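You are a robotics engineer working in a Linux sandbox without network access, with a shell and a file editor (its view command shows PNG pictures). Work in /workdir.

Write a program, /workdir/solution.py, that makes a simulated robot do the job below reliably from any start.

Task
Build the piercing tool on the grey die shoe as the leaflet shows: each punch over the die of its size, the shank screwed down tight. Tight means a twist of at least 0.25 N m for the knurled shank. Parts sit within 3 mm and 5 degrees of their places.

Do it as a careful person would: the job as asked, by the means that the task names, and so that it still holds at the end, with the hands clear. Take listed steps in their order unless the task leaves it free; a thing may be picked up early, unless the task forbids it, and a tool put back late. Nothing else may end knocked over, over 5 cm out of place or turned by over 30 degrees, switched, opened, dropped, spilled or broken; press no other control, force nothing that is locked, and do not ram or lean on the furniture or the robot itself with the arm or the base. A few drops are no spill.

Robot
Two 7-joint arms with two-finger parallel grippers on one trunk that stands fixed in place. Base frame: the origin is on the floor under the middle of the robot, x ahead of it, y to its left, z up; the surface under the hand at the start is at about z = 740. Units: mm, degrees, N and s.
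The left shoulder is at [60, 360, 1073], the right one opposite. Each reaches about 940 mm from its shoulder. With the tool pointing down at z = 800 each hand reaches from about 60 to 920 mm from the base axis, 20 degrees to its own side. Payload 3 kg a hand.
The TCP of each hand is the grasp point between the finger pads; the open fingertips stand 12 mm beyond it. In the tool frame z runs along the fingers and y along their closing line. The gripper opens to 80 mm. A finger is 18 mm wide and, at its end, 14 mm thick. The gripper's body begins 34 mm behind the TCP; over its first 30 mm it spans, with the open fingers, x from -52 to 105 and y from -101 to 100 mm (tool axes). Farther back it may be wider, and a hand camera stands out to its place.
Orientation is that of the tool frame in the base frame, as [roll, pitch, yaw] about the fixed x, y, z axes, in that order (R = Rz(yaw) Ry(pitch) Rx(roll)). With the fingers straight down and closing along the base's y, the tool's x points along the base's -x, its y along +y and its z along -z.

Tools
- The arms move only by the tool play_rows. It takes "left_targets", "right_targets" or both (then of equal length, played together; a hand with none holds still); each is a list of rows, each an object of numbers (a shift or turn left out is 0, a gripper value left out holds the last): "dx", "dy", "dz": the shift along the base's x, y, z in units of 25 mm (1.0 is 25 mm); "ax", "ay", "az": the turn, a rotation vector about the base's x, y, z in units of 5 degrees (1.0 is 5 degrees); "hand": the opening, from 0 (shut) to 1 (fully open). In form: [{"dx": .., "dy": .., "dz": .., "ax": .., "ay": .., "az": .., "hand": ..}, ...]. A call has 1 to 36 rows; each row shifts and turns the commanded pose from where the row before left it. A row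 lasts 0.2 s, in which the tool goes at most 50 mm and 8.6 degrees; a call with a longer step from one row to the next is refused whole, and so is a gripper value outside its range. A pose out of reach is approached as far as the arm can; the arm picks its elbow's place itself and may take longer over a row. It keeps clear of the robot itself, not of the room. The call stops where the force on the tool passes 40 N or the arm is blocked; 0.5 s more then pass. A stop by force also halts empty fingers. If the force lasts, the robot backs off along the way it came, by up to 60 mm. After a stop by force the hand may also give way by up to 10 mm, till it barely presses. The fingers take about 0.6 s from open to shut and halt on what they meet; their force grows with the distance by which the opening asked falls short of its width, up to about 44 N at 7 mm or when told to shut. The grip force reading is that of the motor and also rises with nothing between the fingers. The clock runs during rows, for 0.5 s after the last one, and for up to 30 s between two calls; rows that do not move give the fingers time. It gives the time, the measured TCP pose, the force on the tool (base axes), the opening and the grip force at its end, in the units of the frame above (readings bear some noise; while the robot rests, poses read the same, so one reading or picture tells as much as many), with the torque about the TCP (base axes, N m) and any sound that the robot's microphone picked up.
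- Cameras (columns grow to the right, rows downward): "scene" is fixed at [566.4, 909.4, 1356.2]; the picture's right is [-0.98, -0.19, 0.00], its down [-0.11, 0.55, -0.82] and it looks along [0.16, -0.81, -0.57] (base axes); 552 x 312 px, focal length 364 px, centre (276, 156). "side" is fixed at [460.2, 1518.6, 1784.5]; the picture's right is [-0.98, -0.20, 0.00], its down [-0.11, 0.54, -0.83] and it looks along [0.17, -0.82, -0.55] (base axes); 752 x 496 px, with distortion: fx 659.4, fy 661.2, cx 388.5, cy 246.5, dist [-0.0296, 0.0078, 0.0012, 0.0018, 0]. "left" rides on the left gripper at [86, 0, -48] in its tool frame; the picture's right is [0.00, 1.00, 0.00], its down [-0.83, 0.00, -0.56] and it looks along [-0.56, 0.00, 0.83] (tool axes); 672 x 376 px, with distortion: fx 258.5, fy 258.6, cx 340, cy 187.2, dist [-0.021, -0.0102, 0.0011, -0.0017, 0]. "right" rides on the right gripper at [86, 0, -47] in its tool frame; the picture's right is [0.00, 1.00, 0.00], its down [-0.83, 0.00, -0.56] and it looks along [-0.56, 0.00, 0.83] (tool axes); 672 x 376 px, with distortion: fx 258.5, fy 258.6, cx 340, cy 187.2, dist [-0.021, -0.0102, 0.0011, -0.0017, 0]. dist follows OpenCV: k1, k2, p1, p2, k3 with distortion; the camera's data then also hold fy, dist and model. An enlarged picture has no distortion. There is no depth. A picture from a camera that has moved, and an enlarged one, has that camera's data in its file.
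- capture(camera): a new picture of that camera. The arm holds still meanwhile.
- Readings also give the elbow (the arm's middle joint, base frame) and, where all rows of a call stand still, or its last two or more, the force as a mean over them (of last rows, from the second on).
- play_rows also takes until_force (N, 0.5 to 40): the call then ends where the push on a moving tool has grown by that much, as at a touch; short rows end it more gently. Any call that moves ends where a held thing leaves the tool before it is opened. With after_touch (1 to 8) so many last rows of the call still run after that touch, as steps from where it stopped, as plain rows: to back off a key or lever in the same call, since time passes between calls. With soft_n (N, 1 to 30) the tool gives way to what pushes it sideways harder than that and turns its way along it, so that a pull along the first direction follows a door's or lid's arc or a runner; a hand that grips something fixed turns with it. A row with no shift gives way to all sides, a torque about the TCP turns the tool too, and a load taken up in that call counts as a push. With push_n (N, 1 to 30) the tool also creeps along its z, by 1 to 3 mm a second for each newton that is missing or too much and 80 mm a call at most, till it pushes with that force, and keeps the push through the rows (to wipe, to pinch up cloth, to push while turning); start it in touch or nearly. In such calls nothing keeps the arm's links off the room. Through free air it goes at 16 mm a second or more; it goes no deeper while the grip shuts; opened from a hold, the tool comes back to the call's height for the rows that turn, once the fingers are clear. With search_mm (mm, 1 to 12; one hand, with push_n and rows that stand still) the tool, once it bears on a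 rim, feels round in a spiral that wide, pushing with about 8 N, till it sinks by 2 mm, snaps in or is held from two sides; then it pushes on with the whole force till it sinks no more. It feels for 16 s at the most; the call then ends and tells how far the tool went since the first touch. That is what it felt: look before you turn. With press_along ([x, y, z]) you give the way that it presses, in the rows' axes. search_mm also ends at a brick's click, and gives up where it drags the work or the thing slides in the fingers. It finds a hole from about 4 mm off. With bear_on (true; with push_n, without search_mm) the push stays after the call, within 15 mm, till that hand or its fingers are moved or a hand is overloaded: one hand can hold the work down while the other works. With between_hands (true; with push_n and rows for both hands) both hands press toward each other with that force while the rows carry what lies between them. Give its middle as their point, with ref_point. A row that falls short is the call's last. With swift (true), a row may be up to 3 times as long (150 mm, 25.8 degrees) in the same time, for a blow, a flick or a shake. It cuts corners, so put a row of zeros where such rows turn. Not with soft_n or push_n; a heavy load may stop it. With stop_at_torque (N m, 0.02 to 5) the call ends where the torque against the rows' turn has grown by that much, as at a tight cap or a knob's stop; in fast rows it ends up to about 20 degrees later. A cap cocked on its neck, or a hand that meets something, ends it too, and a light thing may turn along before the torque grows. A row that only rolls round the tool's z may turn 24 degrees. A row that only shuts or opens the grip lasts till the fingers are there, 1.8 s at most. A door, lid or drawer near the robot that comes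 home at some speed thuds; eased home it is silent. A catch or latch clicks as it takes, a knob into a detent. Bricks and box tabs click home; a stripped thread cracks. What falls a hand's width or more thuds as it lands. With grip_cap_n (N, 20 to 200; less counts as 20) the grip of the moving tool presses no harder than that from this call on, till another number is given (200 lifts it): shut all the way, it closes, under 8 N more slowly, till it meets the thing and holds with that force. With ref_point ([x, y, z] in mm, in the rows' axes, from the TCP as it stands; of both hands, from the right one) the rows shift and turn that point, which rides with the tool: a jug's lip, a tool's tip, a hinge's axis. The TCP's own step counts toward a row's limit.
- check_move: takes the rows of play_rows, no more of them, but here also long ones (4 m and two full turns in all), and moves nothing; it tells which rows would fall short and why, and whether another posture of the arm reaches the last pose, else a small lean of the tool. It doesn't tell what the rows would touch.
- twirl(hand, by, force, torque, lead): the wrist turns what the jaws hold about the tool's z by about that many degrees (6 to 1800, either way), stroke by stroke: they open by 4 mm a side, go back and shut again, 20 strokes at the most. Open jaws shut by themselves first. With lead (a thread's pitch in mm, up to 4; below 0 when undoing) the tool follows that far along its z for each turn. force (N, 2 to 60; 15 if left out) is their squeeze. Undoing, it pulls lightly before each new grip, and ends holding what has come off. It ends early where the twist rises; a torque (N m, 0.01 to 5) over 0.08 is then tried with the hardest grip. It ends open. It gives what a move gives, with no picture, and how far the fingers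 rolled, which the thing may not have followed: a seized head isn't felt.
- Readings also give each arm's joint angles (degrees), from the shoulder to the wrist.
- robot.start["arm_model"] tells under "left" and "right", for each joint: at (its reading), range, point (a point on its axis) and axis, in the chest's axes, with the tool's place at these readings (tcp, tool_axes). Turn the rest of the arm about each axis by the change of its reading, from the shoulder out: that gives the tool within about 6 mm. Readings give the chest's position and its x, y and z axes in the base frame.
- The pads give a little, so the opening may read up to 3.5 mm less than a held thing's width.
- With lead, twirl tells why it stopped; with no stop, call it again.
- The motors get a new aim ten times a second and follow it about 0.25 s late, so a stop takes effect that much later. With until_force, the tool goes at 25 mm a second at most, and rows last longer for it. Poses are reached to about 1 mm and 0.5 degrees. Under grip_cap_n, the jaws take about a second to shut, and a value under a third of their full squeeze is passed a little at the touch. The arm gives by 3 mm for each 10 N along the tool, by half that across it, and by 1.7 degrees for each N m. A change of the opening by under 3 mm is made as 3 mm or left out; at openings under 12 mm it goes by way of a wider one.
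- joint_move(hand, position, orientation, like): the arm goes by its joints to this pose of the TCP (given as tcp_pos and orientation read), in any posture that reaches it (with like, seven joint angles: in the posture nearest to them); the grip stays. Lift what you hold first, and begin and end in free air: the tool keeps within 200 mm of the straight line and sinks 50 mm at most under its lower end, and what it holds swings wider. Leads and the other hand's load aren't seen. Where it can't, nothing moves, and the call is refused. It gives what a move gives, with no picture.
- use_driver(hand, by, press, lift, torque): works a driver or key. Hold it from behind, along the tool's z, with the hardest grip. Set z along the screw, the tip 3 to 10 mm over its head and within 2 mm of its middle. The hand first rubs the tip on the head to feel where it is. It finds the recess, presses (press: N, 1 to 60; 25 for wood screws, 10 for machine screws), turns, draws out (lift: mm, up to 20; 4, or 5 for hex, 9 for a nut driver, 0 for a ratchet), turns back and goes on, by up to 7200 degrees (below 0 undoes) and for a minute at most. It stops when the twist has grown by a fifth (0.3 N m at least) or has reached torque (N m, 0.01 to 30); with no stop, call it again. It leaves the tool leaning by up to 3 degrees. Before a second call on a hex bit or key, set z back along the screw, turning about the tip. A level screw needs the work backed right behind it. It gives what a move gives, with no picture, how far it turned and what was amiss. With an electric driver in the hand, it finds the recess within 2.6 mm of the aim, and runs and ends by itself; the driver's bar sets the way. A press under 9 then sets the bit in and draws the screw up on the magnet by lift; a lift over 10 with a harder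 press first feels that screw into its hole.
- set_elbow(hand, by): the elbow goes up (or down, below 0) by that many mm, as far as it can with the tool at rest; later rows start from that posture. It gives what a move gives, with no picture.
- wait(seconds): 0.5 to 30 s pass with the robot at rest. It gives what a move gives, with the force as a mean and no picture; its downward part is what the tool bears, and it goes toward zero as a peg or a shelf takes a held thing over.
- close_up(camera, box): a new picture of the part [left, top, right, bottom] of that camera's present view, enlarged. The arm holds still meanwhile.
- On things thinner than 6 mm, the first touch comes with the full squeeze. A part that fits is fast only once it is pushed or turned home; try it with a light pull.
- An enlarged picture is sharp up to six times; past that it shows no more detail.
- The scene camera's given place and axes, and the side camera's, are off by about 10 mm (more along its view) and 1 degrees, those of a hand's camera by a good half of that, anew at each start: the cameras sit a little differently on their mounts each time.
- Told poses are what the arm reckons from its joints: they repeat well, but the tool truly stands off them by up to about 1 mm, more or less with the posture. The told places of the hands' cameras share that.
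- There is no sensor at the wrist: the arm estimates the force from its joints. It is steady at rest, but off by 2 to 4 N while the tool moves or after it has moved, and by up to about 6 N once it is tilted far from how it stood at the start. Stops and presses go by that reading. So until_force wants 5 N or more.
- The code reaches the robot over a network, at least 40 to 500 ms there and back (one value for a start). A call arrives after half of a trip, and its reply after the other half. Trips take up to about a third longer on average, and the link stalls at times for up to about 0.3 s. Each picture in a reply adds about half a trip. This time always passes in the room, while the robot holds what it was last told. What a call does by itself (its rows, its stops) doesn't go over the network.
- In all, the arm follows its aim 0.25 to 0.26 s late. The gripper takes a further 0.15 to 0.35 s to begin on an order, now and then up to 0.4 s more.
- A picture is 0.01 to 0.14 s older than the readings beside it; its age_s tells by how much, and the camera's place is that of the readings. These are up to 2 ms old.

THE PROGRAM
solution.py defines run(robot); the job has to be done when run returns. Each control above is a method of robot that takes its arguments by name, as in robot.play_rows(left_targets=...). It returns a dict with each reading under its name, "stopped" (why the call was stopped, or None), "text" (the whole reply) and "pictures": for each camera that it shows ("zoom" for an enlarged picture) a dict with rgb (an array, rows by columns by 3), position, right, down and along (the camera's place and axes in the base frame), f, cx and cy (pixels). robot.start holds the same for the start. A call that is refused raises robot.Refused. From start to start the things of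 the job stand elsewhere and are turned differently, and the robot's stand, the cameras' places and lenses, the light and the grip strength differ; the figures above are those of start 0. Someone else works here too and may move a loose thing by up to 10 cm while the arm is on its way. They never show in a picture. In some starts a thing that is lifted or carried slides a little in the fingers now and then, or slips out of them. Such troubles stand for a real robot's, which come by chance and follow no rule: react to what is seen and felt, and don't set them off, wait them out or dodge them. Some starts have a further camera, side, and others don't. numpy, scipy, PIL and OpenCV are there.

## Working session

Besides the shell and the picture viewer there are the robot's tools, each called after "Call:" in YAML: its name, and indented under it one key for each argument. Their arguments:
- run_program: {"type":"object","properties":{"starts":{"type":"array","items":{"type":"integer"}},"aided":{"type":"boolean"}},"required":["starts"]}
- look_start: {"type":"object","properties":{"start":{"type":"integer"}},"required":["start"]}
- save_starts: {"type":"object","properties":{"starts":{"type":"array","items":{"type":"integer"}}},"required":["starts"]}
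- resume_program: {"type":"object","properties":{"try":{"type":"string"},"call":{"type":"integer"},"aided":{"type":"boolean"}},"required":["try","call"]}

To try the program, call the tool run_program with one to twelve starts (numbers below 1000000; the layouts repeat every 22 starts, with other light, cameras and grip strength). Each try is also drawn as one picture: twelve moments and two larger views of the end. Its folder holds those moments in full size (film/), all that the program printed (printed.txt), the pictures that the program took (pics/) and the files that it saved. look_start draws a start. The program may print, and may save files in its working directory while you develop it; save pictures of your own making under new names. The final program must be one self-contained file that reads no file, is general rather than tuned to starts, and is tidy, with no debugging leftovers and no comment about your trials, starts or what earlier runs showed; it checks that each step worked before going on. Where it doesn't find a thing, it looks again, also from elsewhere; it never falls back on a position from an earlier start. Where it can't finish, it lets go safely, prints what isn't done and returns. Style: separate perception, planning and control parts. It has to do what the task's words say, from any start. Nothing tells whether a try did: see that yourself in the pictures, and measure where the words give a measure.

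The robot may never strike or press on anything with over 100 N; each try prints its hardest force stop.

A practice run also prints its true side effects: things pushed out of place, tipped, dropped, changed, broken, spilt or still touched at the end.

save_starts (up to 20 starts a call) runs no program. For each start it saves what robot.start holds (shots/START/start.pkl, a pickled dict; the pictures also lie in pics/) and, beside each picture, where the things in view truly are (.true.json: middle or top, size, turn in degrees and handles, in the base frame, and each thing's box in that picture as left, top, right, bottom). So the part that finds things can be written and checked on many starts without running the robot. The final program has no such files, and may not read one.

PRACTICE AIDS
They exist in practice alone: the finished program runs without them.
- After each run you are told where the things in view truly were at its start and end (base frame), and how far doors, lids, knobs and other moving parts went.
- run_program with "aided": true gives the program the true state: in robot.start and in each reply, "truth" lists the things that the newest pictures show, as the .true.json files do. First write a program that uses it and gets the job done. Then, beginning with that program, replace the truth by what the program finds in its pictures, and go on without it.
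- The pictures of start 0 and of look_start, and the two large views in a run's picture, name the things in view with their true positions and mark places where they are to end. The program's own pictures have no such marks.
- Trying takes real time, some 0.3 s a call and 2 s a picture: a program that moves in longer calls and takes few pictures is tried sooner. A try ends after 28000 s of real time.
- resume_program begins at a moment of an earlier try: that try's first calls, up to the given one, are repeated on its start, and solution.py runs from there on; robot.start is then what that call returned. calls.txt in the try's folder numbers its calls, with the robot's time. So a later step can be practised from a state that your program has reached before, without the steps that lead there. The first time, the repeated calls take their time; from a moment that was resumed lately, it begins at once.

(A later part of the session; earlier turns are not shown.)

```bash
cd /workdir && cat src/e_planning.py src/f_control.py
```

```text
# ----------------------------------------------------------------------------------------------
# Planning: what an arm reaches, and how a hand takes and places a part
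# ----------------------------------------------------------------------------------------------

FINGERS_DOWN = np.diag([-1.0, 1.0, -1.0])
FINGERTIP, FINGER_HALF_WIDTH, FULL_OPENING = 12.0, 9.0, 80.0
FINGER = [(9, 0, 14.5, -8, 12), (10, 3, 20, -16, -8), (11, 5, 28, -34, -16)]
PALM = [Box((-22, -101, -100), (22, 101, -34)), Box((-52, -17, -80), (-22, 17, -37)),
        Box((22, -8, -90), (50, 8, -60)), Box((50, -8, -75), (70, 8, -48)), Box((70, -24, -72), (105, 24, -34))]
RELEASE = 8
TWISTS = np.arange(-190, 91, 10)
TILTS = (0, 8, 16, 22, 28, 33, 38, 43, 48)
FALLEN_TILTS = (0, 12, -12, 20, -20, 28, 35, 40, 44)
PLAYS = ((14, 0), (10, 3), (6, 8))      # room between the open jaws and the part, and its risk


class Trouble(Exception):
    """A step did not go as it should."""


def finger_solids(opening, padding=0.0):
    boxes = []
    for half_width, inner, outer, back, front in FINGER:
        for side in (-1, 1):
            ys = sorted(side * (opening / 2 + y) for y in (inner - padding / 3, outer + padding))
            boxes.append(Box((-half_width - padding, ys[0], back - padding), (half_width + padding, ys[1], front)))
    return boxes


@functools.cache
def hand_skin(opening):
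    return np.vstack([box.skin(4.5) for box in finger_solids(opening)] + [box.skin(8) for box in PALM])


def attitude(heading, tilt):
    """The tool's rotation: a heading of 0 has the camera at the robot's side, a tilt raises it."""
    return turn([0, 0, heading]) @ turn([0, tilt, 0]) @ FINGERS_DOWN


def heading_of(tool):
    return math.degrees(math.atan2(-tool[0, 1], tool[1, 1]))


def tilt_of(tool):
    return math.degrees(math.atan2(tool[2, 0], -tool[2, 2]))


def lowest_edge(tool):
    """The middle of the shut fingertips' lowest edge or face, in the tool's frame."""
    return np.array([-FINGER_HALF_WIDTH * np.clip(tool[2, 0] / 0.08, -1, 1), 0, FINGERTIP])


def finger_drop(tool):
    """How far the fingertips reach below the TCP."""
    return FINGERTIP * abs(tool[2, 2]) + FINGER_HALF_WIDTH * abs(tool[2, 0])


def hang(tool, load):
    """How far the hand and the points of its load reach below the TCP."""
    return tool[2, 3] - apply(tool, np.vstack([hand_skin(FULL_OPENING), *load]))[:, 2].min()


class Reach:
    """Where one arm can put its tool."""

    STRETCH, WRIST_OFFSET, HAND_LENGTH = 719.3, 88.0, 207.0

    def __init__(self, start, side):
        self.sign = 1 if side == "left" else -1
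        self.shoulder = np.add(start["chest position"], start["arm_model"][side]["point"][0])

    def azimuth(self, position):
        return math.degrees(math.atan2(position[1] - self.shoulder[1], position[0] - self.shoulder[0]))

    def twist(self, tool):
        """About the angle of the arm's last joint."""
        return wrap(self.sign * (heading_of(tool) - self.azimuth(tool[:3, 3])) + 45) - 45

    def stance(self, position, twist, tilt):
        return frame(position, attitude(self.azimuth(position) + self.sign * twist, tilt))

    def spare(self, tool):
        """By how much the arm could stretch farther."""
        axis = tool[:3, 2]
        way = self.shoulder - (tool[:3, 3] - self.HAND_LENGTH * axis)
        along = way @ axis
        return self.STRETCH - math.hypot(along, np.linalg.norm(way - along * axis) - self.WRIST_OFFSET)

    def strain(self, tool, rise=0.0):
        """The cost of working at this pose and up to that far over it; infinite if out of reach."""
        spare = min(self.spare(tool), self.spare(raised(tool, rise)))
        twist, slant = self.twist(tool), angle_between(tool[:3, 2], -UP)
        if spare < 3 or slant > 56 or not TWISTS[0] - 3 < twist < TWISTS[-1] + 5:
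            return math.inf
        lean = tool[:2, 2]
        askew = np.linalg.norm(lean - np.linalg.norm(lean) * unit(tool[:2, 3] - self.shoulder[:2]))
        return (1.5 * max(0, 16 - spare) + 0.2 * max(0, abs(twist + 50) - 125) + 0.01 * abs(twist)
                + max(0, slant - 45) + 25 * askew)

    def path(self, start, end, pace):
        """The poses of the rows from start to end, drawn in where they would be out of reach."""
        headings = [self.azimuth(pose[:3, 3]) + self.sign * self.twist(pose) for pose in (start, end)]
        leans = [turn([0, 0, -heading]) @ pose[:3, :3] for heading, pose in zip(headings, (start, end))]
        lean = turn_vector(leans[1] @ leans[0].T)
        spare = min(10, self.spare(start) - 0.5, self.spare(end) - 0.5)
        count = math.ceil(max(np.linalg.norm(end[:3, 3] - start[:3, 3]) / pace, 1,
                              (abs(headings[1] - headings[0]) + np.linalg.norm(lean) / 2) / 8))
        while True:
            poses = [start]
            for part in np.arange(1, count + 1) / count:
                rotation = turn([0, 0, np.interp(part, [0, 1], headings)]) @ turn(part * lean) @ leans[0]
                pose = frame(start[:3, 3] + part * (end[:3, 3] - start[:3, 3]), rotation)
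                while self.spare(pose) < spare:
                    pose[:2, 3] += 0.5 * unit(self.shoulder[:2] - pose[:2, 3])
                poses.append(pose)
            if all(shift <= pace + 1 and spin < 8.3 for shift, spin in map(gap_between, poses, poses[1:])):
                return poses[1:]
            count += 1


def crowding(tool, opening, bench, obstacles):
    """The cost of having the hand here among the obstacles; infinite if it would touch one.

    The leaflet is taken to lean back from just behind the farthest of them.
    """
    points = apply(tool, hand_skin(opening))
    heights = points[:, 2] - bench.level
    far_side = max([body.pose[0, 3] for body in obstacles] + [tool[0, 3]]) + 30
    beyond = max(0, (points[:, 0] - far_side - 0.6 * heights).max())
    points = points[points[:, 2] < bench.skyline() + 10]
    near = [body for body in obstacles if len(points) and np.linalg.norm(body.pose[:2, 3] - tool[:2, 3]) < 230]
    gap = min([body.distance(points).min() for body in near] + [heights.min() + 3])
    return math.inf if min(gap, heights.min()) < 0.5 else 30 / gap + 0.6 * beyond


def viewpoints(eye, point, views, bench):
    """The tool's poses for those (twist, tilt, distance) views of a point that the arm can safely take."""
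    reach = eye.arm.reach
    tools = [eye.viewpoint(point, reach.stance(point, twist, tilt)[:3, :3], distance)
             for twist, tilt, distance in views]
    return [tool for tool in tools
            if reach.strain(tool) + crowding(tool, FULL_OPENING, bench, bench.obstacles()) < 16]


def other_viewpoint(eye, shape, pose, earlier, bench):
    """The tool's pose for a clear, slanting view of a shape, unlike those from the earlier places; or None."""
    point, axis = middle_of(shape, pose), pose[:3, 2]
    points = apply(pose, shape.hull[::8])
    screens = [body for body in bench.obstacles() if body.pose is not pose]

    def worth(tool):
        place = apply(tool @ eye.on_tool, [0, 0, 0])
        ray, rays = place - point, [other - point for other in earlier]
        hidden = np.any([body.blocks(points, place) for body in screens], 0).mean()
        apart = min([angle_between(ray, other) for other in rays] + [50])
        around = min([angle_between(np.cross(axis, ray), np.cross(axis, other)) for other in rays] + [40])
        slant = min(angle_between(ray, axis), angle_between(ray, -axis), 30)
        return apart + 0.5 * around + 2 * slant - 60 * hidden - 0.3 * angle_between(ray, UP)

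    for distance in (170, 250):
        tools = viewpoints(eye, point, itertools.product(range(-180, 91, 30), (-12, 0, 20, 38), [distance]), bench)
        if tools:
            return max(tools, key=worth)
    return None


@dataclass
class Grip:
    """A way to hold a part."""
    cost: float
    width: float
    pose: np.ndarray        # of the part, taken either end up if its ends are alike
    tools: list             # poses of the tool that hold it alike

    @property
    def held(self):
        return inverse(self.tools[0]) @ self.pose


def standing_grips(reach, kind, pose):
    if kind.shape.round:
        point = apply(pose, [0, 0, kind.grip])
        return [Grip(0.6 * tilt, kind.width, pose, [reach.stance(point, twist, tilt) for twist in TWISTS])
                for tilt in TILTS]
    return [Grip(0.8 * abs(tilt) + 0.3 * abs(along), kind.width, pose,
                 [pose @ frame([along, 0, kind.grip], attitude(heading, tilt))])
            for heading in (0, 180) for tilt in (0, -6, 6, -12, 12) for along in (0, -14, 14, -7, 7)]


def fallen_grips(kind, pose, level):
    """Ways to hold a round part that does not stand: by its sides or by its ends, with level jaws."""
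    shape, lean, body = kind.shape, lean_of(pose), Body(kind.shape.solids, pose)
    headings = bearing_of(pose) + np.arange(0, 360, 180 if lean < 172 else 30)
    places = [(3 * rank, width, apply(pose, [0, 0, height]), headings)
              for rank, (height, width) in enumerate(kind.grips)]
    if abs(lean - 90) < 5 and shape.height < FULL_OPENING - 10:
        places += [(8 + abs(aside), shape.height, middle_of(shape, pose) + aside * pose[:3, 1], headings + 90)
                   for aside in (0, -5, 5)]
    for (cost, width, point, headings), tilt in itertools.product(places, FALLEN_TILTS):
        for heading in headings:
            tool = frame(point, attitude(heading, tilt))
            tool = raised(tool, max(0, level + 1.5 + finger_drop(tool) - point[2]))
            way = [apply(raised(tool, up), hand_skin(width + (6 if up else 3))) for up in (0, 8, 16, 24)]
            if body.distance(np.vstack(way)).min() > 0.5:
                yield Grip(cost + 0.15 * abs(tilt), width, pose, [tool])


def grips_of(reach, thing, level):
    kind = thing.kind
    if stands(thing.pose) or not kind.shape.round:
        return standing_grips(reach, kind, thing.pose)
    poses = [thing.pose] + [end_for_end(kind.shape, thing.pose)] * kind.reversible
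    return [grip for pose in poses for grip in fallen_grips(kind, pose, level)]


def lowest_hold(berth, tool):
    """The tool's pose over a berth at which the part is in as far as the fingers can take it."""
    return raised(tool, berth.pressed * max(0, berth.mouth[2] + finger_drop(tool) - tool[2, 3]))


def plan_placing(reach, kind, width, held, berth, bench, obstacles):
    """The cost and the tool's pose of the best way to hold the part in its berth."""
    best = (math.inf, None)
    level_jaws = 90 - math.degrees(math.atan2(held[1, 1], held[1, 0]))
    for spin in level_jaws + np.arange(0, 360, 10) if kind.shape.round else [0]:
        tool = spun(berth.pose, spin) @ inverse(held)
        cost = reach.strain(tool, berth.depth + 20) + 100 * abs(tool[2, 1])
        if berth.screw:
            cost = max(cost, reach.strain(spun(berth.pose, spin - berth.screw) @ inverse(held)))
        if cost < best[0] and abs(tool[2, 1]) < 0.14:
            lowest = raised(lowest_hold(berth, tool), 5 * berth.pressed)
            cost += crowding(lowest, width + RELEASE, bench, obstacles)
            best = min(best, (cost, tool), key=lambda option: option[0])
    return best


def leaves_foot_free(kind, grip):
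    """Whether enough of the part sticks out beyond the fingers to go into its place."""
    tool = inverse(grip.held)
    return tool[2, 3] - finger_drop(tool) > 0.55 * (kind.grip - FINGERTIP)


@dataclass
class Move:
    """Which arm takes which part, how, and where to."""
    cost: float
    arm: object = None
    thing: Thing = None
    grip: Grip = None
    tool: np.ndarray = None
    opening: float = None
    berth: Berth = None


def cheapest(moves):
    return min(moves, key=lambda move: move.cost)


def plan_move(arm, thing, grips, berth, bench, best, extra=0.0):
    """The best way for the arm to take the thing to the berth, unless the best so far is cheaper."""
    obstacles = bench.obstacles(but=thing)
    for grip in sorted(grips, key=lambda grip: grip.cost):
        cost, strains = extra + grip.cost, [arm.reach.strain(tool, 60) for tool in grip.tools]
        if cost + min(strains) >= best.cost:
            continue
        cost += plan_placing(arm.reach, thing.kind, grip.width, grip.held, berth, bench, obstacles)[0]
        for (strain, tool), (play, risk) in itertools.product(zip(strains, grip.tools), PLAYS):
            if cost + strain + risk < best.cost:
                total = cost + strain + risk + crowding(tool, grip.width + play, bench, obstacles)
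                best = cheapest([best, Move(total, arm, thing, grip, tool, grip.width + play, berth)])
    return best


def stopovers(reach, thing, bench):
    """Berths on a free patch of the table from which a part is easier to take, each with its cost.

    The part is set down as upright as it can be, and leaning toward the arm.
    """
    kind, obstacles = thing.kind, bench.obstacles(but=thing)

    def next_grip(place):
        return reach.stance(place + UP * 17, -165, 44)

    def tightness(place):
        room = min(body.distance(place) for body in obstacles)
        return crowding(next_grip(place), 40, bench, obstacles) + 600 / np.clip(room, 1, 130)

    def berth(lean):
        pose = laid(kind.shape, place, heading_of(next_grip(place)), lean)
        return Berth(shifted(pose, (place - apply(pose, [0, 0, kind.grip])) * [1, 1, 0]))

    patch = itertools.product((680, 640, 720), reach.sign * np.arange(255, 481, 45))
    place = min((np.array([x, y, bench.level]) for x, y in patch), key=tightness)
    leans = [(0, askew) for askew in (0, 10, 20, 30) if kind.squat]
    leans += [(rest, askew) for rest in kind.rests for askew in (0, 10, 20) if rest < 180]
    return [(30 + 0.6 * rest + 0.4 * askew, berth(rest + askew)) for rest, askew in leans]


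def rocked(kind, pose):
    """The pose to which a part rocks back when it is let go at a stopover."""
    lean, points = lean_of(pose), apply(pose, kind.shape.hull)
    rest = max(rest for rest in (0, *kind.rests) if rest < lean + 1)
    return nudged(pose, np.r_[0, 0, 0, pose[:3, 1] * (rest - lean)], points[points[:, 2].argmin()])


def plan_next_move(arms, things, berth, bench):
    """The best move toward filling the berth with one of the things: straight there, or to a stopover."""
    best = Move(math.inf)
    options = [(arm, thing, grips_of(arm.reach, thing, bench.level)) for arm in arms for thing in things]
    for arm, thing, grips in options:
        best = plan_move(arm, thing, [grip for grip in grips if leaves_foot_free(thing.kind, grip)], berth, bench, best)
    for arm, thing, grips in options:
        if best.arm is None or not stands(thing.pose):
            for extra, stopover in stopovers(arm.reach, thing, bench):
                best = plan_move(arm, thing, grips, stopover, bench, best, extra)
    return best


# ----------------------------------------------------------------------------------------------
# Control: moving an arm and its jaws
# ----------------------------------------------------------------------------------------------

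STILL = {"dx": 0.0}
MOST_ROWS = 36


class Link:
    """Passes orders to the robot and keeps its newest readings."""

    def __init__(self, robot):
        self.robot, self.readings = robot, robot.start

    def order(self, control, **arguments):
        try:
            self.readings = getattr(self.robot, control)(**arguments)
        except self.robot.Refused as refusal:
            raise Trouble(f"the robot refused an order: {refusal}") from refusal
        return self.readings


def row_between(start, end):
    shift = (end[:3, 3] - start[:3, 3]) / 25
    spin = turn_vector(end[:3, :3] @ start[:3, :3].T) / 5
    return dict(zip(("dx", "dy", "dz", "ax", "ay", "az"), map(float, (*shift, *spin))))


class Arm:
    def __init__(self, link, side):
        self.link, self.side = link, side
        self.reach = Reach(link.readings, side)

    def reading(self, name):
        return np.array(self.link.readings[f"{self.side}_{name}"], float)

    @property
    def pose(self):
        rotation = Rotation.from_euler("xyz", self.reading("orientation"), degrees=True)
        return frame(self.reading("tcp_pos"), rotation.as_matrix())

    @property
    def height(self):
        return self.reading("tcp_pos")[2]

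    @property
    def width(self):
        return float(self.reading("grip_width"))

    def play(self, rows, **options):
        return self.link.order("play_rows", **{f"{self.side}_targets": rows}, **options)

    def rows_to(self, targets, pace):
        poses = [self.pose]
        for target in targets:
            if max(gap_between(poses[-1], target)) > 0.05:
                poses += self.reach.path(poses[-1], target, pace) + [target]
        return list(map(row_between, poses, poses[1:])) or [dict(STILL)]

    def move(self, *targets, pace=35, opening=None, **options):
        """Goes straight from target to target; it is trouble if the arm is stopped or falls short."""
        rows = self.rows_to(targets, pace)
        if opening is not None:
            rows[0]["hand"] = opening / FULL_OPENING
        for first in range(0, len(rows), MOST_ROWS):
            reply = self.play(rows[first:first + MOST_ROWS], **options)
            if reply["stopped"]:
                raise Trouble(f"the {self.side} arm was stopped: {reply['stopped']}")
        shift, spin = gap_between(self.pose, targets[-1])
        if shift > 6 or spin > 4:
            raise Trouble(f"the {self.side} arm fell short by {shift:.0f} mm and {spin:.0f} degrees")

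    def travel(self, target, floor, opening=None, load=()):
        """Goes up, across with the hand and its load above that height, and down to the target."""
        ceiling = floor + max(hang(self.pose, load), hang(target, load))
        up, over = (raised(pose, max(0, ceiling - pose[2, 3])) for pose in (self.pose, target))
        self.move(up, over, target, opening=opening)

    def rise(self, to, pace=10):
        """Goes straight up to that height of the TCP."""
        if to > self.height:
            self.move(raised(self.pose, to - self.height), pace=pace)

    def settle(self, target, within=0.35):
        for _ in range(4):
            shift, spin = gap_between(self.pose, target)
            if shift < 2 * within and spin < within and np.linalg.norm((self.pose - target)[:2, 3]) < within:
                break
            self.move(target, pace=10)

    def lower(self, start, distance):
        """Goes straight down from that pose, by the distance or till it meets something."""
        self.play(self.rows_to([start, raised(start, -distance)], pace=5)[:MOST_ROWS], until_force=8)

    def set_jaws(self, opening):
        self.play([{"hand": opening / FULL_OPENING}, STILL, STILL])

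    def grip(self, width):
        """Shuts the jaws on a thing of that width, with a halt just before they meet it."""
        for _ in range(3):
            near = [{"hand": (width + 2.5) / FULL_OPENING}, STILL] if self.width > width + 6 else []
            if not self.play(near + [{"hand": 0.0}] + [STILL] * 5)["stopped"]:
                break

    def grips(self, width):
        return abs(self.width - width + 0.6) < 2.5 and self.reading("grip_force") > 10

    def push(self, force, distance=0.0):
        """Creeps down by about that distance, giving way sideways, till it bears with that force."""
        rows = [STILL] * int(min(MOST_ROWS, 7 + distance / 2.2))
        self.play(rows, push_n=float(np.clip(force, 1, 30)), press_along=[0, 0, -1], soft_n=2)

    def feel_for_hole(self, force, within):
        self.play([STILL] * 4, push_n=float(np.clip(force, 1, 30)), press_along=[0, 0, -1], search_mm=within)

    def twirl(self, angle, torque):
        """Screws in what stands between the jaws, by that angle or up to that torque."""
        for _ in range(3):
            reply = self.link.order("twirl", hand=self.side, by=float(angle), force=20, torque=torque,
                                    lead=THREAD_PITCH)
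            angle -= reply["fingers rolled"]
            if reply["stopped"] or angle < 20:
                break

    def screw_on(self, angle, force):
        """Turns the hand clockwise about the vertical while it bears down with that force."""
        count = math.ceil(angle / 5)
        self.play([{"az": -angle / count / 5}] * count, push_n=float(force), press_along=[0, 0, -1], soft_n=2)

    def wring(self, width, torque):
        """Grips, turns clockwise bit by bit up to that torque and lets go; gives the torque reached."""
        opening = self.width
        self.grip(width)
        moments = [self.reading("moment")[2]]
        while len(moments) < 18 and np.mean(moments[-2:]) - moments[0] < torque:
            self.play([{"az": -0.2}] * 2 + [STILL] * 3)
            moments.append(self.reading("moment")[2])
        self.set_jaws(opening)
        return np.convolve(moments, [0.5, 0.5], "valid").max() - (moments[0] + self.reading("moment")[2]) / 2
```

```bash
cd /workdir && cat src/a_geometry.py src/b_parts.py
```

```text
"""Builds the piercing tool on the die shoe, step by step as its leaflet shows.

Units are mm, degrees, N and s. Poses are 4 x 4 matrices in the base frame. A part's own frame
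has its origin in the middle of its foot and z up; the x of a plate points to its large hole.
"""
import functools
import itertools
import math
from dataclasses import dataclass

import cv2
import numpy as np
from scipy.optimize import least_squares
from scipy.spatial.transform import Rotation

# ----------------------------------------------------------------------------------------------
# Geometry
# ----------------------------------------------------------------------------------------------

UP = np.array([0.0, 0.0, 1.0])
TABLE_HEIGHT = 740.0


def unit(v):
    v = np.asarray(v, float)
    return v / np.maximum(np.linalg.norm(v, axis=-1, keepdims=True), 1e-12)


def turn(vector):
    """The rotation matrix of a rotation vector in degrees."""
    return cv2.Rodrigues(np.radians(np.asarray(vector, float)))[0]


def turn_vector(matrix):
    return Rotation.from_matrix(matrix).as_rotvec(degrees=True)


def frame(position=(0, 0, 0), rotation=None):
    pose = np.eye(4)
    pose[:3, 3] = position
    if rotation is not None:
        pose[:3, :3] = rotation
    return pose


def upright(position, yaw=0.0):
    return frame(position, turn([0, 0, yaw]))


def inverse(pose):
    return frame(-pose[:3, :3].T @ pose[:3, 3], pose[:3, :3].T)


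def apply(pose, points):
    return np.asarray(points, float) @ pose[:3, :3].T + pose[:3, 3]


def shifted(pose, by):
    return frame(by) @ pose


def raised(pose, by):
    return shifted(pose, UP * by)


def yaw_of(pose):
    return math.degrees(math.atan2(pose[1, 0], pose[0, 0]))


def bearing_of(pose):
    """The direction in which the pose's z leans."""
    return math.degrees(math.atan2(pose[1, 2], pose[0, 2]))


def spun(pose, angle):
    return pose @ upright([0, 0, 0], angle)


def nudged(pose, change, pivot):
    """The pose shifted by change[:3] and turned by change[3:] about the pivot (base axes)."""
    rotation = turn(change[3:])
    return frame(pivot + change[:3] - rotation @ pivot, rotation) @ pose


def angle_between(a, b):
    return math.degrees(math.acos(np.clip(unit(a) @ unit(b), -1, 1)))


def lean_of(pose):
    return angle_between(pose[:3, 2], UP)


def stands(pose):
    return lean_of(pose) < 10


def gap_between(a, b):
    """The shift and the turn from one pose to another."""
    cosine = (np.trace(a[:3, :3].T @ b[:3, :3]) - 1) / 2
    return float(np.linalg.norm(a[:3, 3] - b[:3, 3])), math.degrees(math.acos(np.clip(cosine, -1, 1)))


def wrap(angle):
    return (angle + 180) % 360 - 180


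@dataclass
class Box:
    low: tuple
    high: tuple

    def blocks(self, points, eye):
        """Which of the sight lines from the points to the eye pass through the solid."""
        ray = eye - points
        ray = np.where(np.abs(ray) < 1e-9, 1e-9, ray)
        a, b = (self.low - points) / ray, (self.high - points) / ray
        return np.maximum(np.minimum(a, b).max(1), 0) < np.minimum(np.maximum(a, b).min(1), 1)

    def distance(self, points):
        out = np.maximum(self.low - points, points - self.high)
        return np.linalg.norm(np.maximum(out, 0), axis=-1) + np.minimum(out.max(-1), 0)

    def skin(self, spacing):
        axes = [np.linspace(a, b, math.ceil((b - a) / spacing) + 1) for a, b in zip(self.low, self.high)]
        points = np.stack(np.meshgrid(*axes), -1).reshape(-1, 3)
        return points[self.distance(points) > -1e-6]


@dataclass
class Cylinder:
    radius: float
    low: float
    high: float

    def blocks(self, points, eye):
        ray = eye - points
        rise = np.where(np.abs(ray[:, 2]) < 1e-9, 1e-9, ray[:, 2])
        t0, t1 = (self.low - points[:, 2]) / rise, (self.high - points[:, 2]) / rise
        a = (ray[:, :2] ** 2).sum(1) + 1e-9
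        b = (ray[:, :2] * points[:, :2]).sum(1)
        gap = b * b - a * ((points[:, :2] ** 2).sum(1) - self.radius ** 2)
        root = np.sqrt(np.maximum(gap, 0))
        enter = np.maximum(np.maximum(np.minimum(t0, t1), (-b - root) / a), 0)
        leave = np.minimum(np.minimum(np.maximum(t0, t1), (-b + root) / a), 1)
        return (gap > 0) & (enter < leave)

    def distance(self, points):
        out = np.stack([np.hypot(points[..., 0], points[..., 1]) - self.radius,
                        np.maximum(self.low - points[..., 2], points[..., 2] - self.high)], -1)
        return np.linalg.norm(np.maximum(out, 0), axis=-1) + np.minimum(out.max(-1), 0)


def ring(radius, z, x=0.0, spacing=1.5):
    """Points and tangents of a level circle, as rows of six numbers."""
    a = np.linspace(0, 2 * np.pi, max(20, int(2 * np.pi * radius / spacing)), endpoint=False)
    c, s, o = np.cos(a), np.sin(a), np.zeros_like(a)
    return np.stack([x + radius * c, radius * s, o + z, -s, c, o], 1)


def line(start, end, spacing=1.5):
    start, end = np.asarray(start, float), np.asarray(end, float)
    count = max(1, int(np.linalg.norm(end - start) / spacing))
    t = ((np.arange(count) + 0.5) / count)[:, None]
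    return np.hstack([start + t * (end - start), np.tile(unit(end - start), (count, 1))])


def rounded_rectangle(length, width, corner, z, spacing=3.0):
    a, b = length / 2 - corner, width / 2 - corner
    arcs = ring(corner, z, spacing=spacing)
    arcs[:, :2] += np.sign(arcs[:, :2] + 1e-9) * [a, b]
    sides = [line([-s * a, -s * width / 2, z], [s * a, -s * width / 2, z], spacing) for s in (1, -1)]
    ends = [line([s * length / 2, -s * b, z], [s * length / 2, s * b, z], spacing) for s in (1, -1)]
    return np.vstack([arcs] + sides + ends)


class Turned:
    """A part made on a lathe: its outer profile of (radius, height) pairs, and its bore."""

    round = True

    def __init__(self, profile, bore=0.0):
        self.profile, self.bore = np.array(profile, float), bore
        self.radius, self.height = self.profile.max(0)
        steps = list(zip(self.profile[:-1], self.profile[1:]))
        self.flanks = [(a, b) for a, b in steps if b[1] - a[1] > 1.6]
        self.solids = [Cylinder(max(a[0], b[0]), a[1], b[1]) for a, b in steps if b[1] > a[1]]
        self.core = [Cylinder(min(a[0], b[0]) - 0.15, a[1] + 0.05, b[1] - 0.05)
                     for a, b in steps if b[1] > a[1]]
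        rings = [ring(r, z) for r, z in self.profile]
        self.rims = np.vstack(rings + [ring(bore, z) for z in (0, self.height) if bore])
        self.hull = np.vstack(rings)[:, :3]

    def on_face(self, x, y, inset=0.0):
        """Which of these points of the upper face's plane lie on the face."""
        radius = np.hypot(x, y)
        return (radius < self.profile[-1, 0] - inset) & (radius >= (self.bore + inset if self.bore else 0))

    def edges(self, eye):
        """The edges that can be seen from this point of the part's frame."""
        bearing, away = math.atan2(eye[1], eye[0]), math.hypot(eye[0], eye[1])
        found = [self.rims]
        for (r0, z0), (r1, z1) in self.flanks:
            facing = (r0 + (r1 - r0) / (z1 - z0) * (eye[2] - z0)) / max(away, 1e-6)
            for side in (-1, 1) if abs(facing) < 1 else ():
                a = bearing + side * math.acos(facing)
                c, s = math.cos(a), math.sin(a)
                found.append(line([r0 * c, r0 * s, z0], [r1 * c, r1 * s, z1]))
        return unhidden(np.vstack(found), eye, self.core)


class Slab:
    """A plate with round corners and a row of chamfered holes, each (x, radius, chamfer)."""

    round = False

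    def __init__(self, length, width, height, corner, holes, rings=()):
        self.length, self.width, self.height, self.holes = length, width, height, holes
        self.radius = math.hypot(length, width) / 2
        self.solids = [Box((-length / 2, -width / 2, 0), (length / 2, width / 2, height))]
        self.core = [Box((0.6 - length / 2, 0.6 - width / 2, 0.4),
                         (length / 2 - 0.6, width / 2 - 0.6, height - 1.5))]
        face = [rounded_rectangle(length - 0.6, width - 0.6, corner, height - 0.3)]
        face += [ring(r + chamfer, height, x) for x, r, chamfer in holes]
        face += [ring(r, height, x) for x, r in rings]
        self.face = np.vstack(face)
        self.foot = rounded_rectangle(length, width, corner, 0.3, spacing=6.0)
        self.throats = np.vstack([np.zeros((0, 6))] + [ring(r, height - c, x) for x, r, c in holes if c])
        self.hull = np.vstack([self.foot[:, :3], self.foot[:, :3] + UP * height])

    def on_face(self, x, y, inset=0.0):
        on = (np.abs(x) < self.length / 2 - inset) & (np.abs(y) < self.width / 2 - inset)
        for middle, radius, chamfer in self.holes:
            on &= np.hypot(x - middle, y) > radius + chamfer + inset
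        return on

    def edges(self, eye):
        sight = unit(eye - self.throats[:, :3])
        inward = np.cross(UP, self.throats[:, 3:])
        lit = (sight * (inward + UP)).sum(1) > 0.6
        outward = np.cross(self.foot[:, 3:], UP)
        near = (unit(eye - self.foot[:, :3]) * outward).sum(1) > 0.15
        return np.vstack([self.face, self.throats[lit], self.foot[near]])


def middle_of(shape, pose):
    return apply(pose, [0, 0, shape.height / 2])


def span_of(shape, pose):
    """The heights of the shape's lowest and highest points."""
    heights = apply(pose, shape.hull)[:, 2]
    return heights.min(), heights.max()


def laid(shape, place, bearing, lean):
    """The pose of a shape that rests on a place with its axis leaning toward the bearing."""
    pose = frame(rotation=turn([0, 0, bearing]) @ turn([0, lean, 0])) @ frame([0, 0, -shape.height / 2])
    return shifted(pose, place - UP * span_of(shape, pose)[0])


def end_for_end(shape, pose):
    return pose @ frame([0, 0, shape.height], turn([180, 0, 0]))


def unhidden(edges, eye, solids):
    keep = np.ones(len(edges), bool)
    for solid in solids:
        keep &= ~solid.blocks(edges[:, :3], eye)
    return edges[keep]


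@dataclass
class Body:
    """Solids at a pose: something that hides the view or must not be run into."""
    solids: list
    pose: np.ndarray

    def blocks(self, points, eye):
        back = inverse(self.pose)
        points, eye = apply(back, points), apply(back, eye)
        return np.any([solid.blocks(points, eye) for solid in self.solids], 0)

    def distance(self, points):
        points = apply(inverse(self.pose), points)
        return np.min([solid.distance(points) for solid in self.solids], 0)


# ----------------------------------------------------------------------------------------------
# The parts, the leaflet's steps and what is known of the bench
# ----------------------------------------------------------------------------------------------

@dataclass
class Tint:
    """A colour as the logarithms of red/green, blue/green and green, less those of the wood."""
    mean: tuple
    tolerance: tuple

    def likeness(self, tones):
        return np.exp(-0.5 * (((tones - self.mean) / self.tolerance) ** 4).sum(-1))


WOOD = Tint((0.0, 0.0, -0.25), (0.11, 0.19, 0.9))
STEEL = Tint((-0.19, 0.36, 0.2), (0.16, 0.18, 0.7))
DARK_GREY = Tint((-0.23, 0.42, -0.35), (0.16, 0.2, 0.4))
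LIGHT_GREY = Tint((-0.16, 0.27, 0.25), (0.12, 0.13, 0.35))
BLACK = Tint((-0.19, 0.37, -1.1), (0.2, 0.22, 0.6))
YELLOW = Tint((-0.01, -0.45, 0.1), (0.16, 0.25, 0.7))
GOLD = Tint((0.1, -0.7, -0.1), (0.25, 0.5, 0.9))
RED = Tint((0.8, 0.25, -0.88), (0.4, 0.3, 0.7))
BLUE = Tint((-0.55, 0.9, -0.35), (0.42, 0.35, 0.7))


@dataclass(eq=False)
class Kind:
    name: str
    shape: object
    tint: Tint              # of the shape's upper face
    width: float = 0.0      # between the jaws
    grip: float = 0.0       # height of the TCP over the part's foot
    stand: float = 0.0      # height of its foot over the table, where it is kept
    force: float = 12.0     # the hardest push that it needs
    sure: float = 0.33      # the least share of its outline that has to show as edges
    rests: tuple = ()       # the leans at which it can lie on the table
    grips: tuple = ()       # heights and widths at which it can be held when it lies, best first
    reversible: bool = False

    @property
    def squat(self):
        """Whether it rocks upright by itself when it is set down askew."""
        return self.shape.height < 2.5 * self.shape.radius and not self.stand


SHOE = Kind("die shoe", Slab(150, 76, 26, 8, [(-50, 8.25, 0.9), (-15, 9.25, 0.9), (15, 11.25, 0.9),
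                                              (50, 8.25, 0.9)]), DARK_GREY, sure=0.42)
RACK = Kind("rack", Slab(210, 40, 24, 4, [], rings=[(-98, 3.2), (98, 3.2)]), LIGHT_GREY, sure=0.5)
SMALL_BUTTON = Kind("small die button", Turned([(8, 0), (9, 1), (9, 15.2), (8.35, 16)], bore=4.3), STEEL,
                    width=18, grip=20, force=30, rests=(90,), grips=((12, 18),), reversible=True)
LARGE_BUTTON = Kind("large die button", Turned([(10, 0), (11, 1), (11, 15.2), (10.35, 16)], bore=6.3), STEEL,
                    width=22, grip=20, force=30, rests=(90,), grips=((12, 22),), reversible=True)
PILLAR = Kind("guide pillar", Turned([(6.3, 0), (8, 3.3), (8, 88.8), (6.3, 92)]), STEEL,
              width=16, grip=80, stand=4, rests=(90,), grips=((78, 16), (62, 16), (46, 16)), reversible=True)
STRIPPER = Kind("stripper plate",
                Slab(136, 44, 14, 7, [(-50, 8.6, 1), (-15, 4.6, 1), (15, 6.6, 1), (50, 8.6, 1)]),
                YELLOW, width=44, grip=17)
SPRING = Kind("die spring", Turned([(14.2, 0), (14.2, 32)], bore=8.8), BLUE,
              width=28.5, grip=28, rests=(90,), grips=((20, 28.5),), reversible=True)
TOP_PLATE = Kind("top plate",
                 Slab(136, 52, 16, 7, [(-50, 8.3, 1), (-15, 4.3, 0.8), (0, 5.3, 0.8), (15, 6.3, 0.8),
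                                       (50, 8.3, 1)], rings=[(-50, 11.5), (50, 11.5)]),
                 RED, width=52, grip=16)
SMALL_PUNCH = Kind("small punch", Turned([(4, 0), (4, 57), (6.5, 57), (6.5, 65.4), (5.9, 66)]), BLACK,
                   width=13, grip=67, stand=4, rests=(87.5,), grips=((63.5, 13), (38, 8), (22, 8), (9, 8)))
LARGE_PUNCH = Kind("large punch", Turned([(6, 0), (6, 57), (8.5, 57), (8.5, 65.4), (7.9, 66)]), GOLD,
                   width=17, grip=67, stand=4, rests=(87.5,), grips=((63.5, 17), (38, 12), (22, 12), (9, 12)))
SHANK = Kind("shank", Turned([(5, 0), (5, 16.5), (23.8, 16.5), (23.8, 26), (12.5, 26), (12.5, 49), (11, 52)]),
             STEEL, width=25, grip=44, stand=6, rests=(41.3, 116.2, 180),
             grips=((44, 25), (48, 25), (21.5, 47.6)))

SHOE_LUGS = Box((-97, -17, 0), (97, 17, 17))
SHANK_HOLDER = Box((-39, -21, 0), (39, 21, 22.5))
RACK_SLOTS = (-75, -25, 25, 75)
THREAD_PITCH, THREAD_TRAVEL, TIGHT = 1.5, 6.0, 0.25
KNURL_WIDTH, KNURL_GRIP = 47.6, 26.0


@dataclass(eq=False)
class Step:
    """Where a part goes: along the shoe, and the height of its foot over the shoe's foot."""
    kind: Kind
    along: float
    entry: float            # where it meets its hole or its pillars
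    rest: float             # where it ends
    guide: Kind = None      # the plate whose hole it goes into
    pressed: bool = False   # whether it goes the last of the way under the shut fingertips
    screw: float = 0.0      # by how much it is screwed in before the fingers let go


LEAFLET = [
    Step(LARGE_BUTTON, 15, entry=26, rest=10, guide=SHOE, pressed=True),
    Step(SMALL_BUTTON, -15, entry=26, rest=10, guide=SHOE, pressed=True),
    Step(PILLAR, -50, entry=26, rest=6, guide=SHOE),
    Step(PILLAR, 50, entry=26, rest=6, guide=SHOE),
    Step(STRIPPER, 0, entry=98, rest=26),
    Step(SPRING, 50, entry=98, rest=40),
    Step(SPRING, -50, entry=98, rest=40),
    Step(TOP_PLATE, 0, entry=98, rest=72),
    Step(LARGE_PUNCH, 15, entry=88, rest=31, guide=TOP_PLATE, pressed=True),
    Step(SMALL_PUNCH, -15, entry=88, rest=31, guide=TOP_PLATE, pressed=True),
    Step(SHANK, 0, entry=88, rest=87, guide=TOP_PLATE, screw=80),
]


@dataclass(eq=False)
class Thing:
    kind: Kind
    pose: np.ndarray = None     # None while nobody knows where it is
    former: np.ndarray = None   # where it was before that
    trace: np.ndarray = None    # the point from which it went missing
    fitted: bool = False

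    @property
    def body(self):
        return Body(self.kind.shape.solids, self.pose)

    def leave(self):
        self.former, self.trace, self.pose = self.pose, self.pose[:3, 3], None


@dataclass
class Berth:
    """A place to put a part."""
    pose: np.ndarray
    depth: float = 0.0      # how far over that pose the part meets its hole or its pillars
    guide: Thing = None     # the plate whose hole it goes into
    pressed: bool = False
    screw: float = 0.0

    @property
    def mouth(self):
        return apply(self.pose, [0, 0, self.depth])


class Bench:
    """Where everything was last seen."""

    def __init__(self):
        self.shoe, self.rack = Thing(SHOE), Thing(RACK)
        self.parts = [Thing(step.kind) for step in LEAFLET]
        self.holder = None

    @property
    def level(self):
        return TABLE_HEIGHT if self.shoe.pose is None else self.shoe.pose[2, 3]

    def known(self, but=None):
        things = [self.shoe, self.rack] + self.parts
        return [thing for thing in things if thing.pose is not None and thing is not but]

    def unseen(self):
        return [thing for thing in [self.rack] + self.parts if thing.pose is None and thing.former is None]

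    def screens(self, but=None):
        """What may hide a thing from a camera."""
        return [Body(thing.kind.shape.core, thing.pose) for thing in self.known(but)]

    def obstacles(self, but=None):
        """What a hand has to keep clear of."""
        bodies = [thing.body for thing in self.known(but)]
        if self.shoe.pose is not None:
            bodies.append(Body([SHOE_LUGS], self.shoe.pose))
        if self.holder is not None:
            bodies.append(Body([SHANK_HOLDER], upright(self.holder, yaw_of(self.shoe.pose))))
        return bodies

    def skyline(self):
        """The height over which nothing stands."""
        return max([span_of(thing.kind.shape, thing.pose)[1] for thing in self.known()] + [self.level + 100])

    def bears(self, shape, pose):
        """Whether a shape at this pose would rest on the table or on some thing, and not in it."""
        points = apply(pose, shape.hull)
        axis = apply(pose, line([0, 0, 0], UP * shape.height)[:, :3])
        girth = min(solid.radius for solid in shape.solids) if shape.round else 0
        gaps = [points[:, 2].min() - self.level]
        gaps += [min(body.distance(points).min(), body.distance(axis).min() - girth) for body in self.obstacles()]
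        inside = any(body.distance(middle_of(shape, pose)) < 0 for body in self.obstacles())
        return gaps[0] > -6 and min(gaps) < 6 and not inside

    def in_hole(self, pose):
        """Whether a part at this pose is held upright in a hole or on a pillar."""
        return stands(pose) and pose[2, 3] > self.level + 2

    def berth(self, step):
        guide = next((thing for thing in self.known() if thing.kind is step.guide), None)
        pose = self.shoe.pose @ frame([step.along, 0, step.rest])
        return Berth(pose, step.entry - step.rest, guide, step.pressed, step.screw)

    def home(self, thing):
        """The berth in which a loose part stands or lies now."""
        if not self.in_hole(thing.pose) or not thing.kind.stand:
            return Berth(thing.pose)
        if thing.kind is SHANK:
            return Berth(thing.pose, SHANK_HOLDER.high[2] - SHANK.stand)
        return Berth(thing.pose, RACK.shape.height - thing.kind.stand, self.rack)

    def forget_loose_parts(self):
        self.rack.pose = self.holder = None
        for thing in self.parts:
            if not thing.fitted:
                thing.pose = None
```

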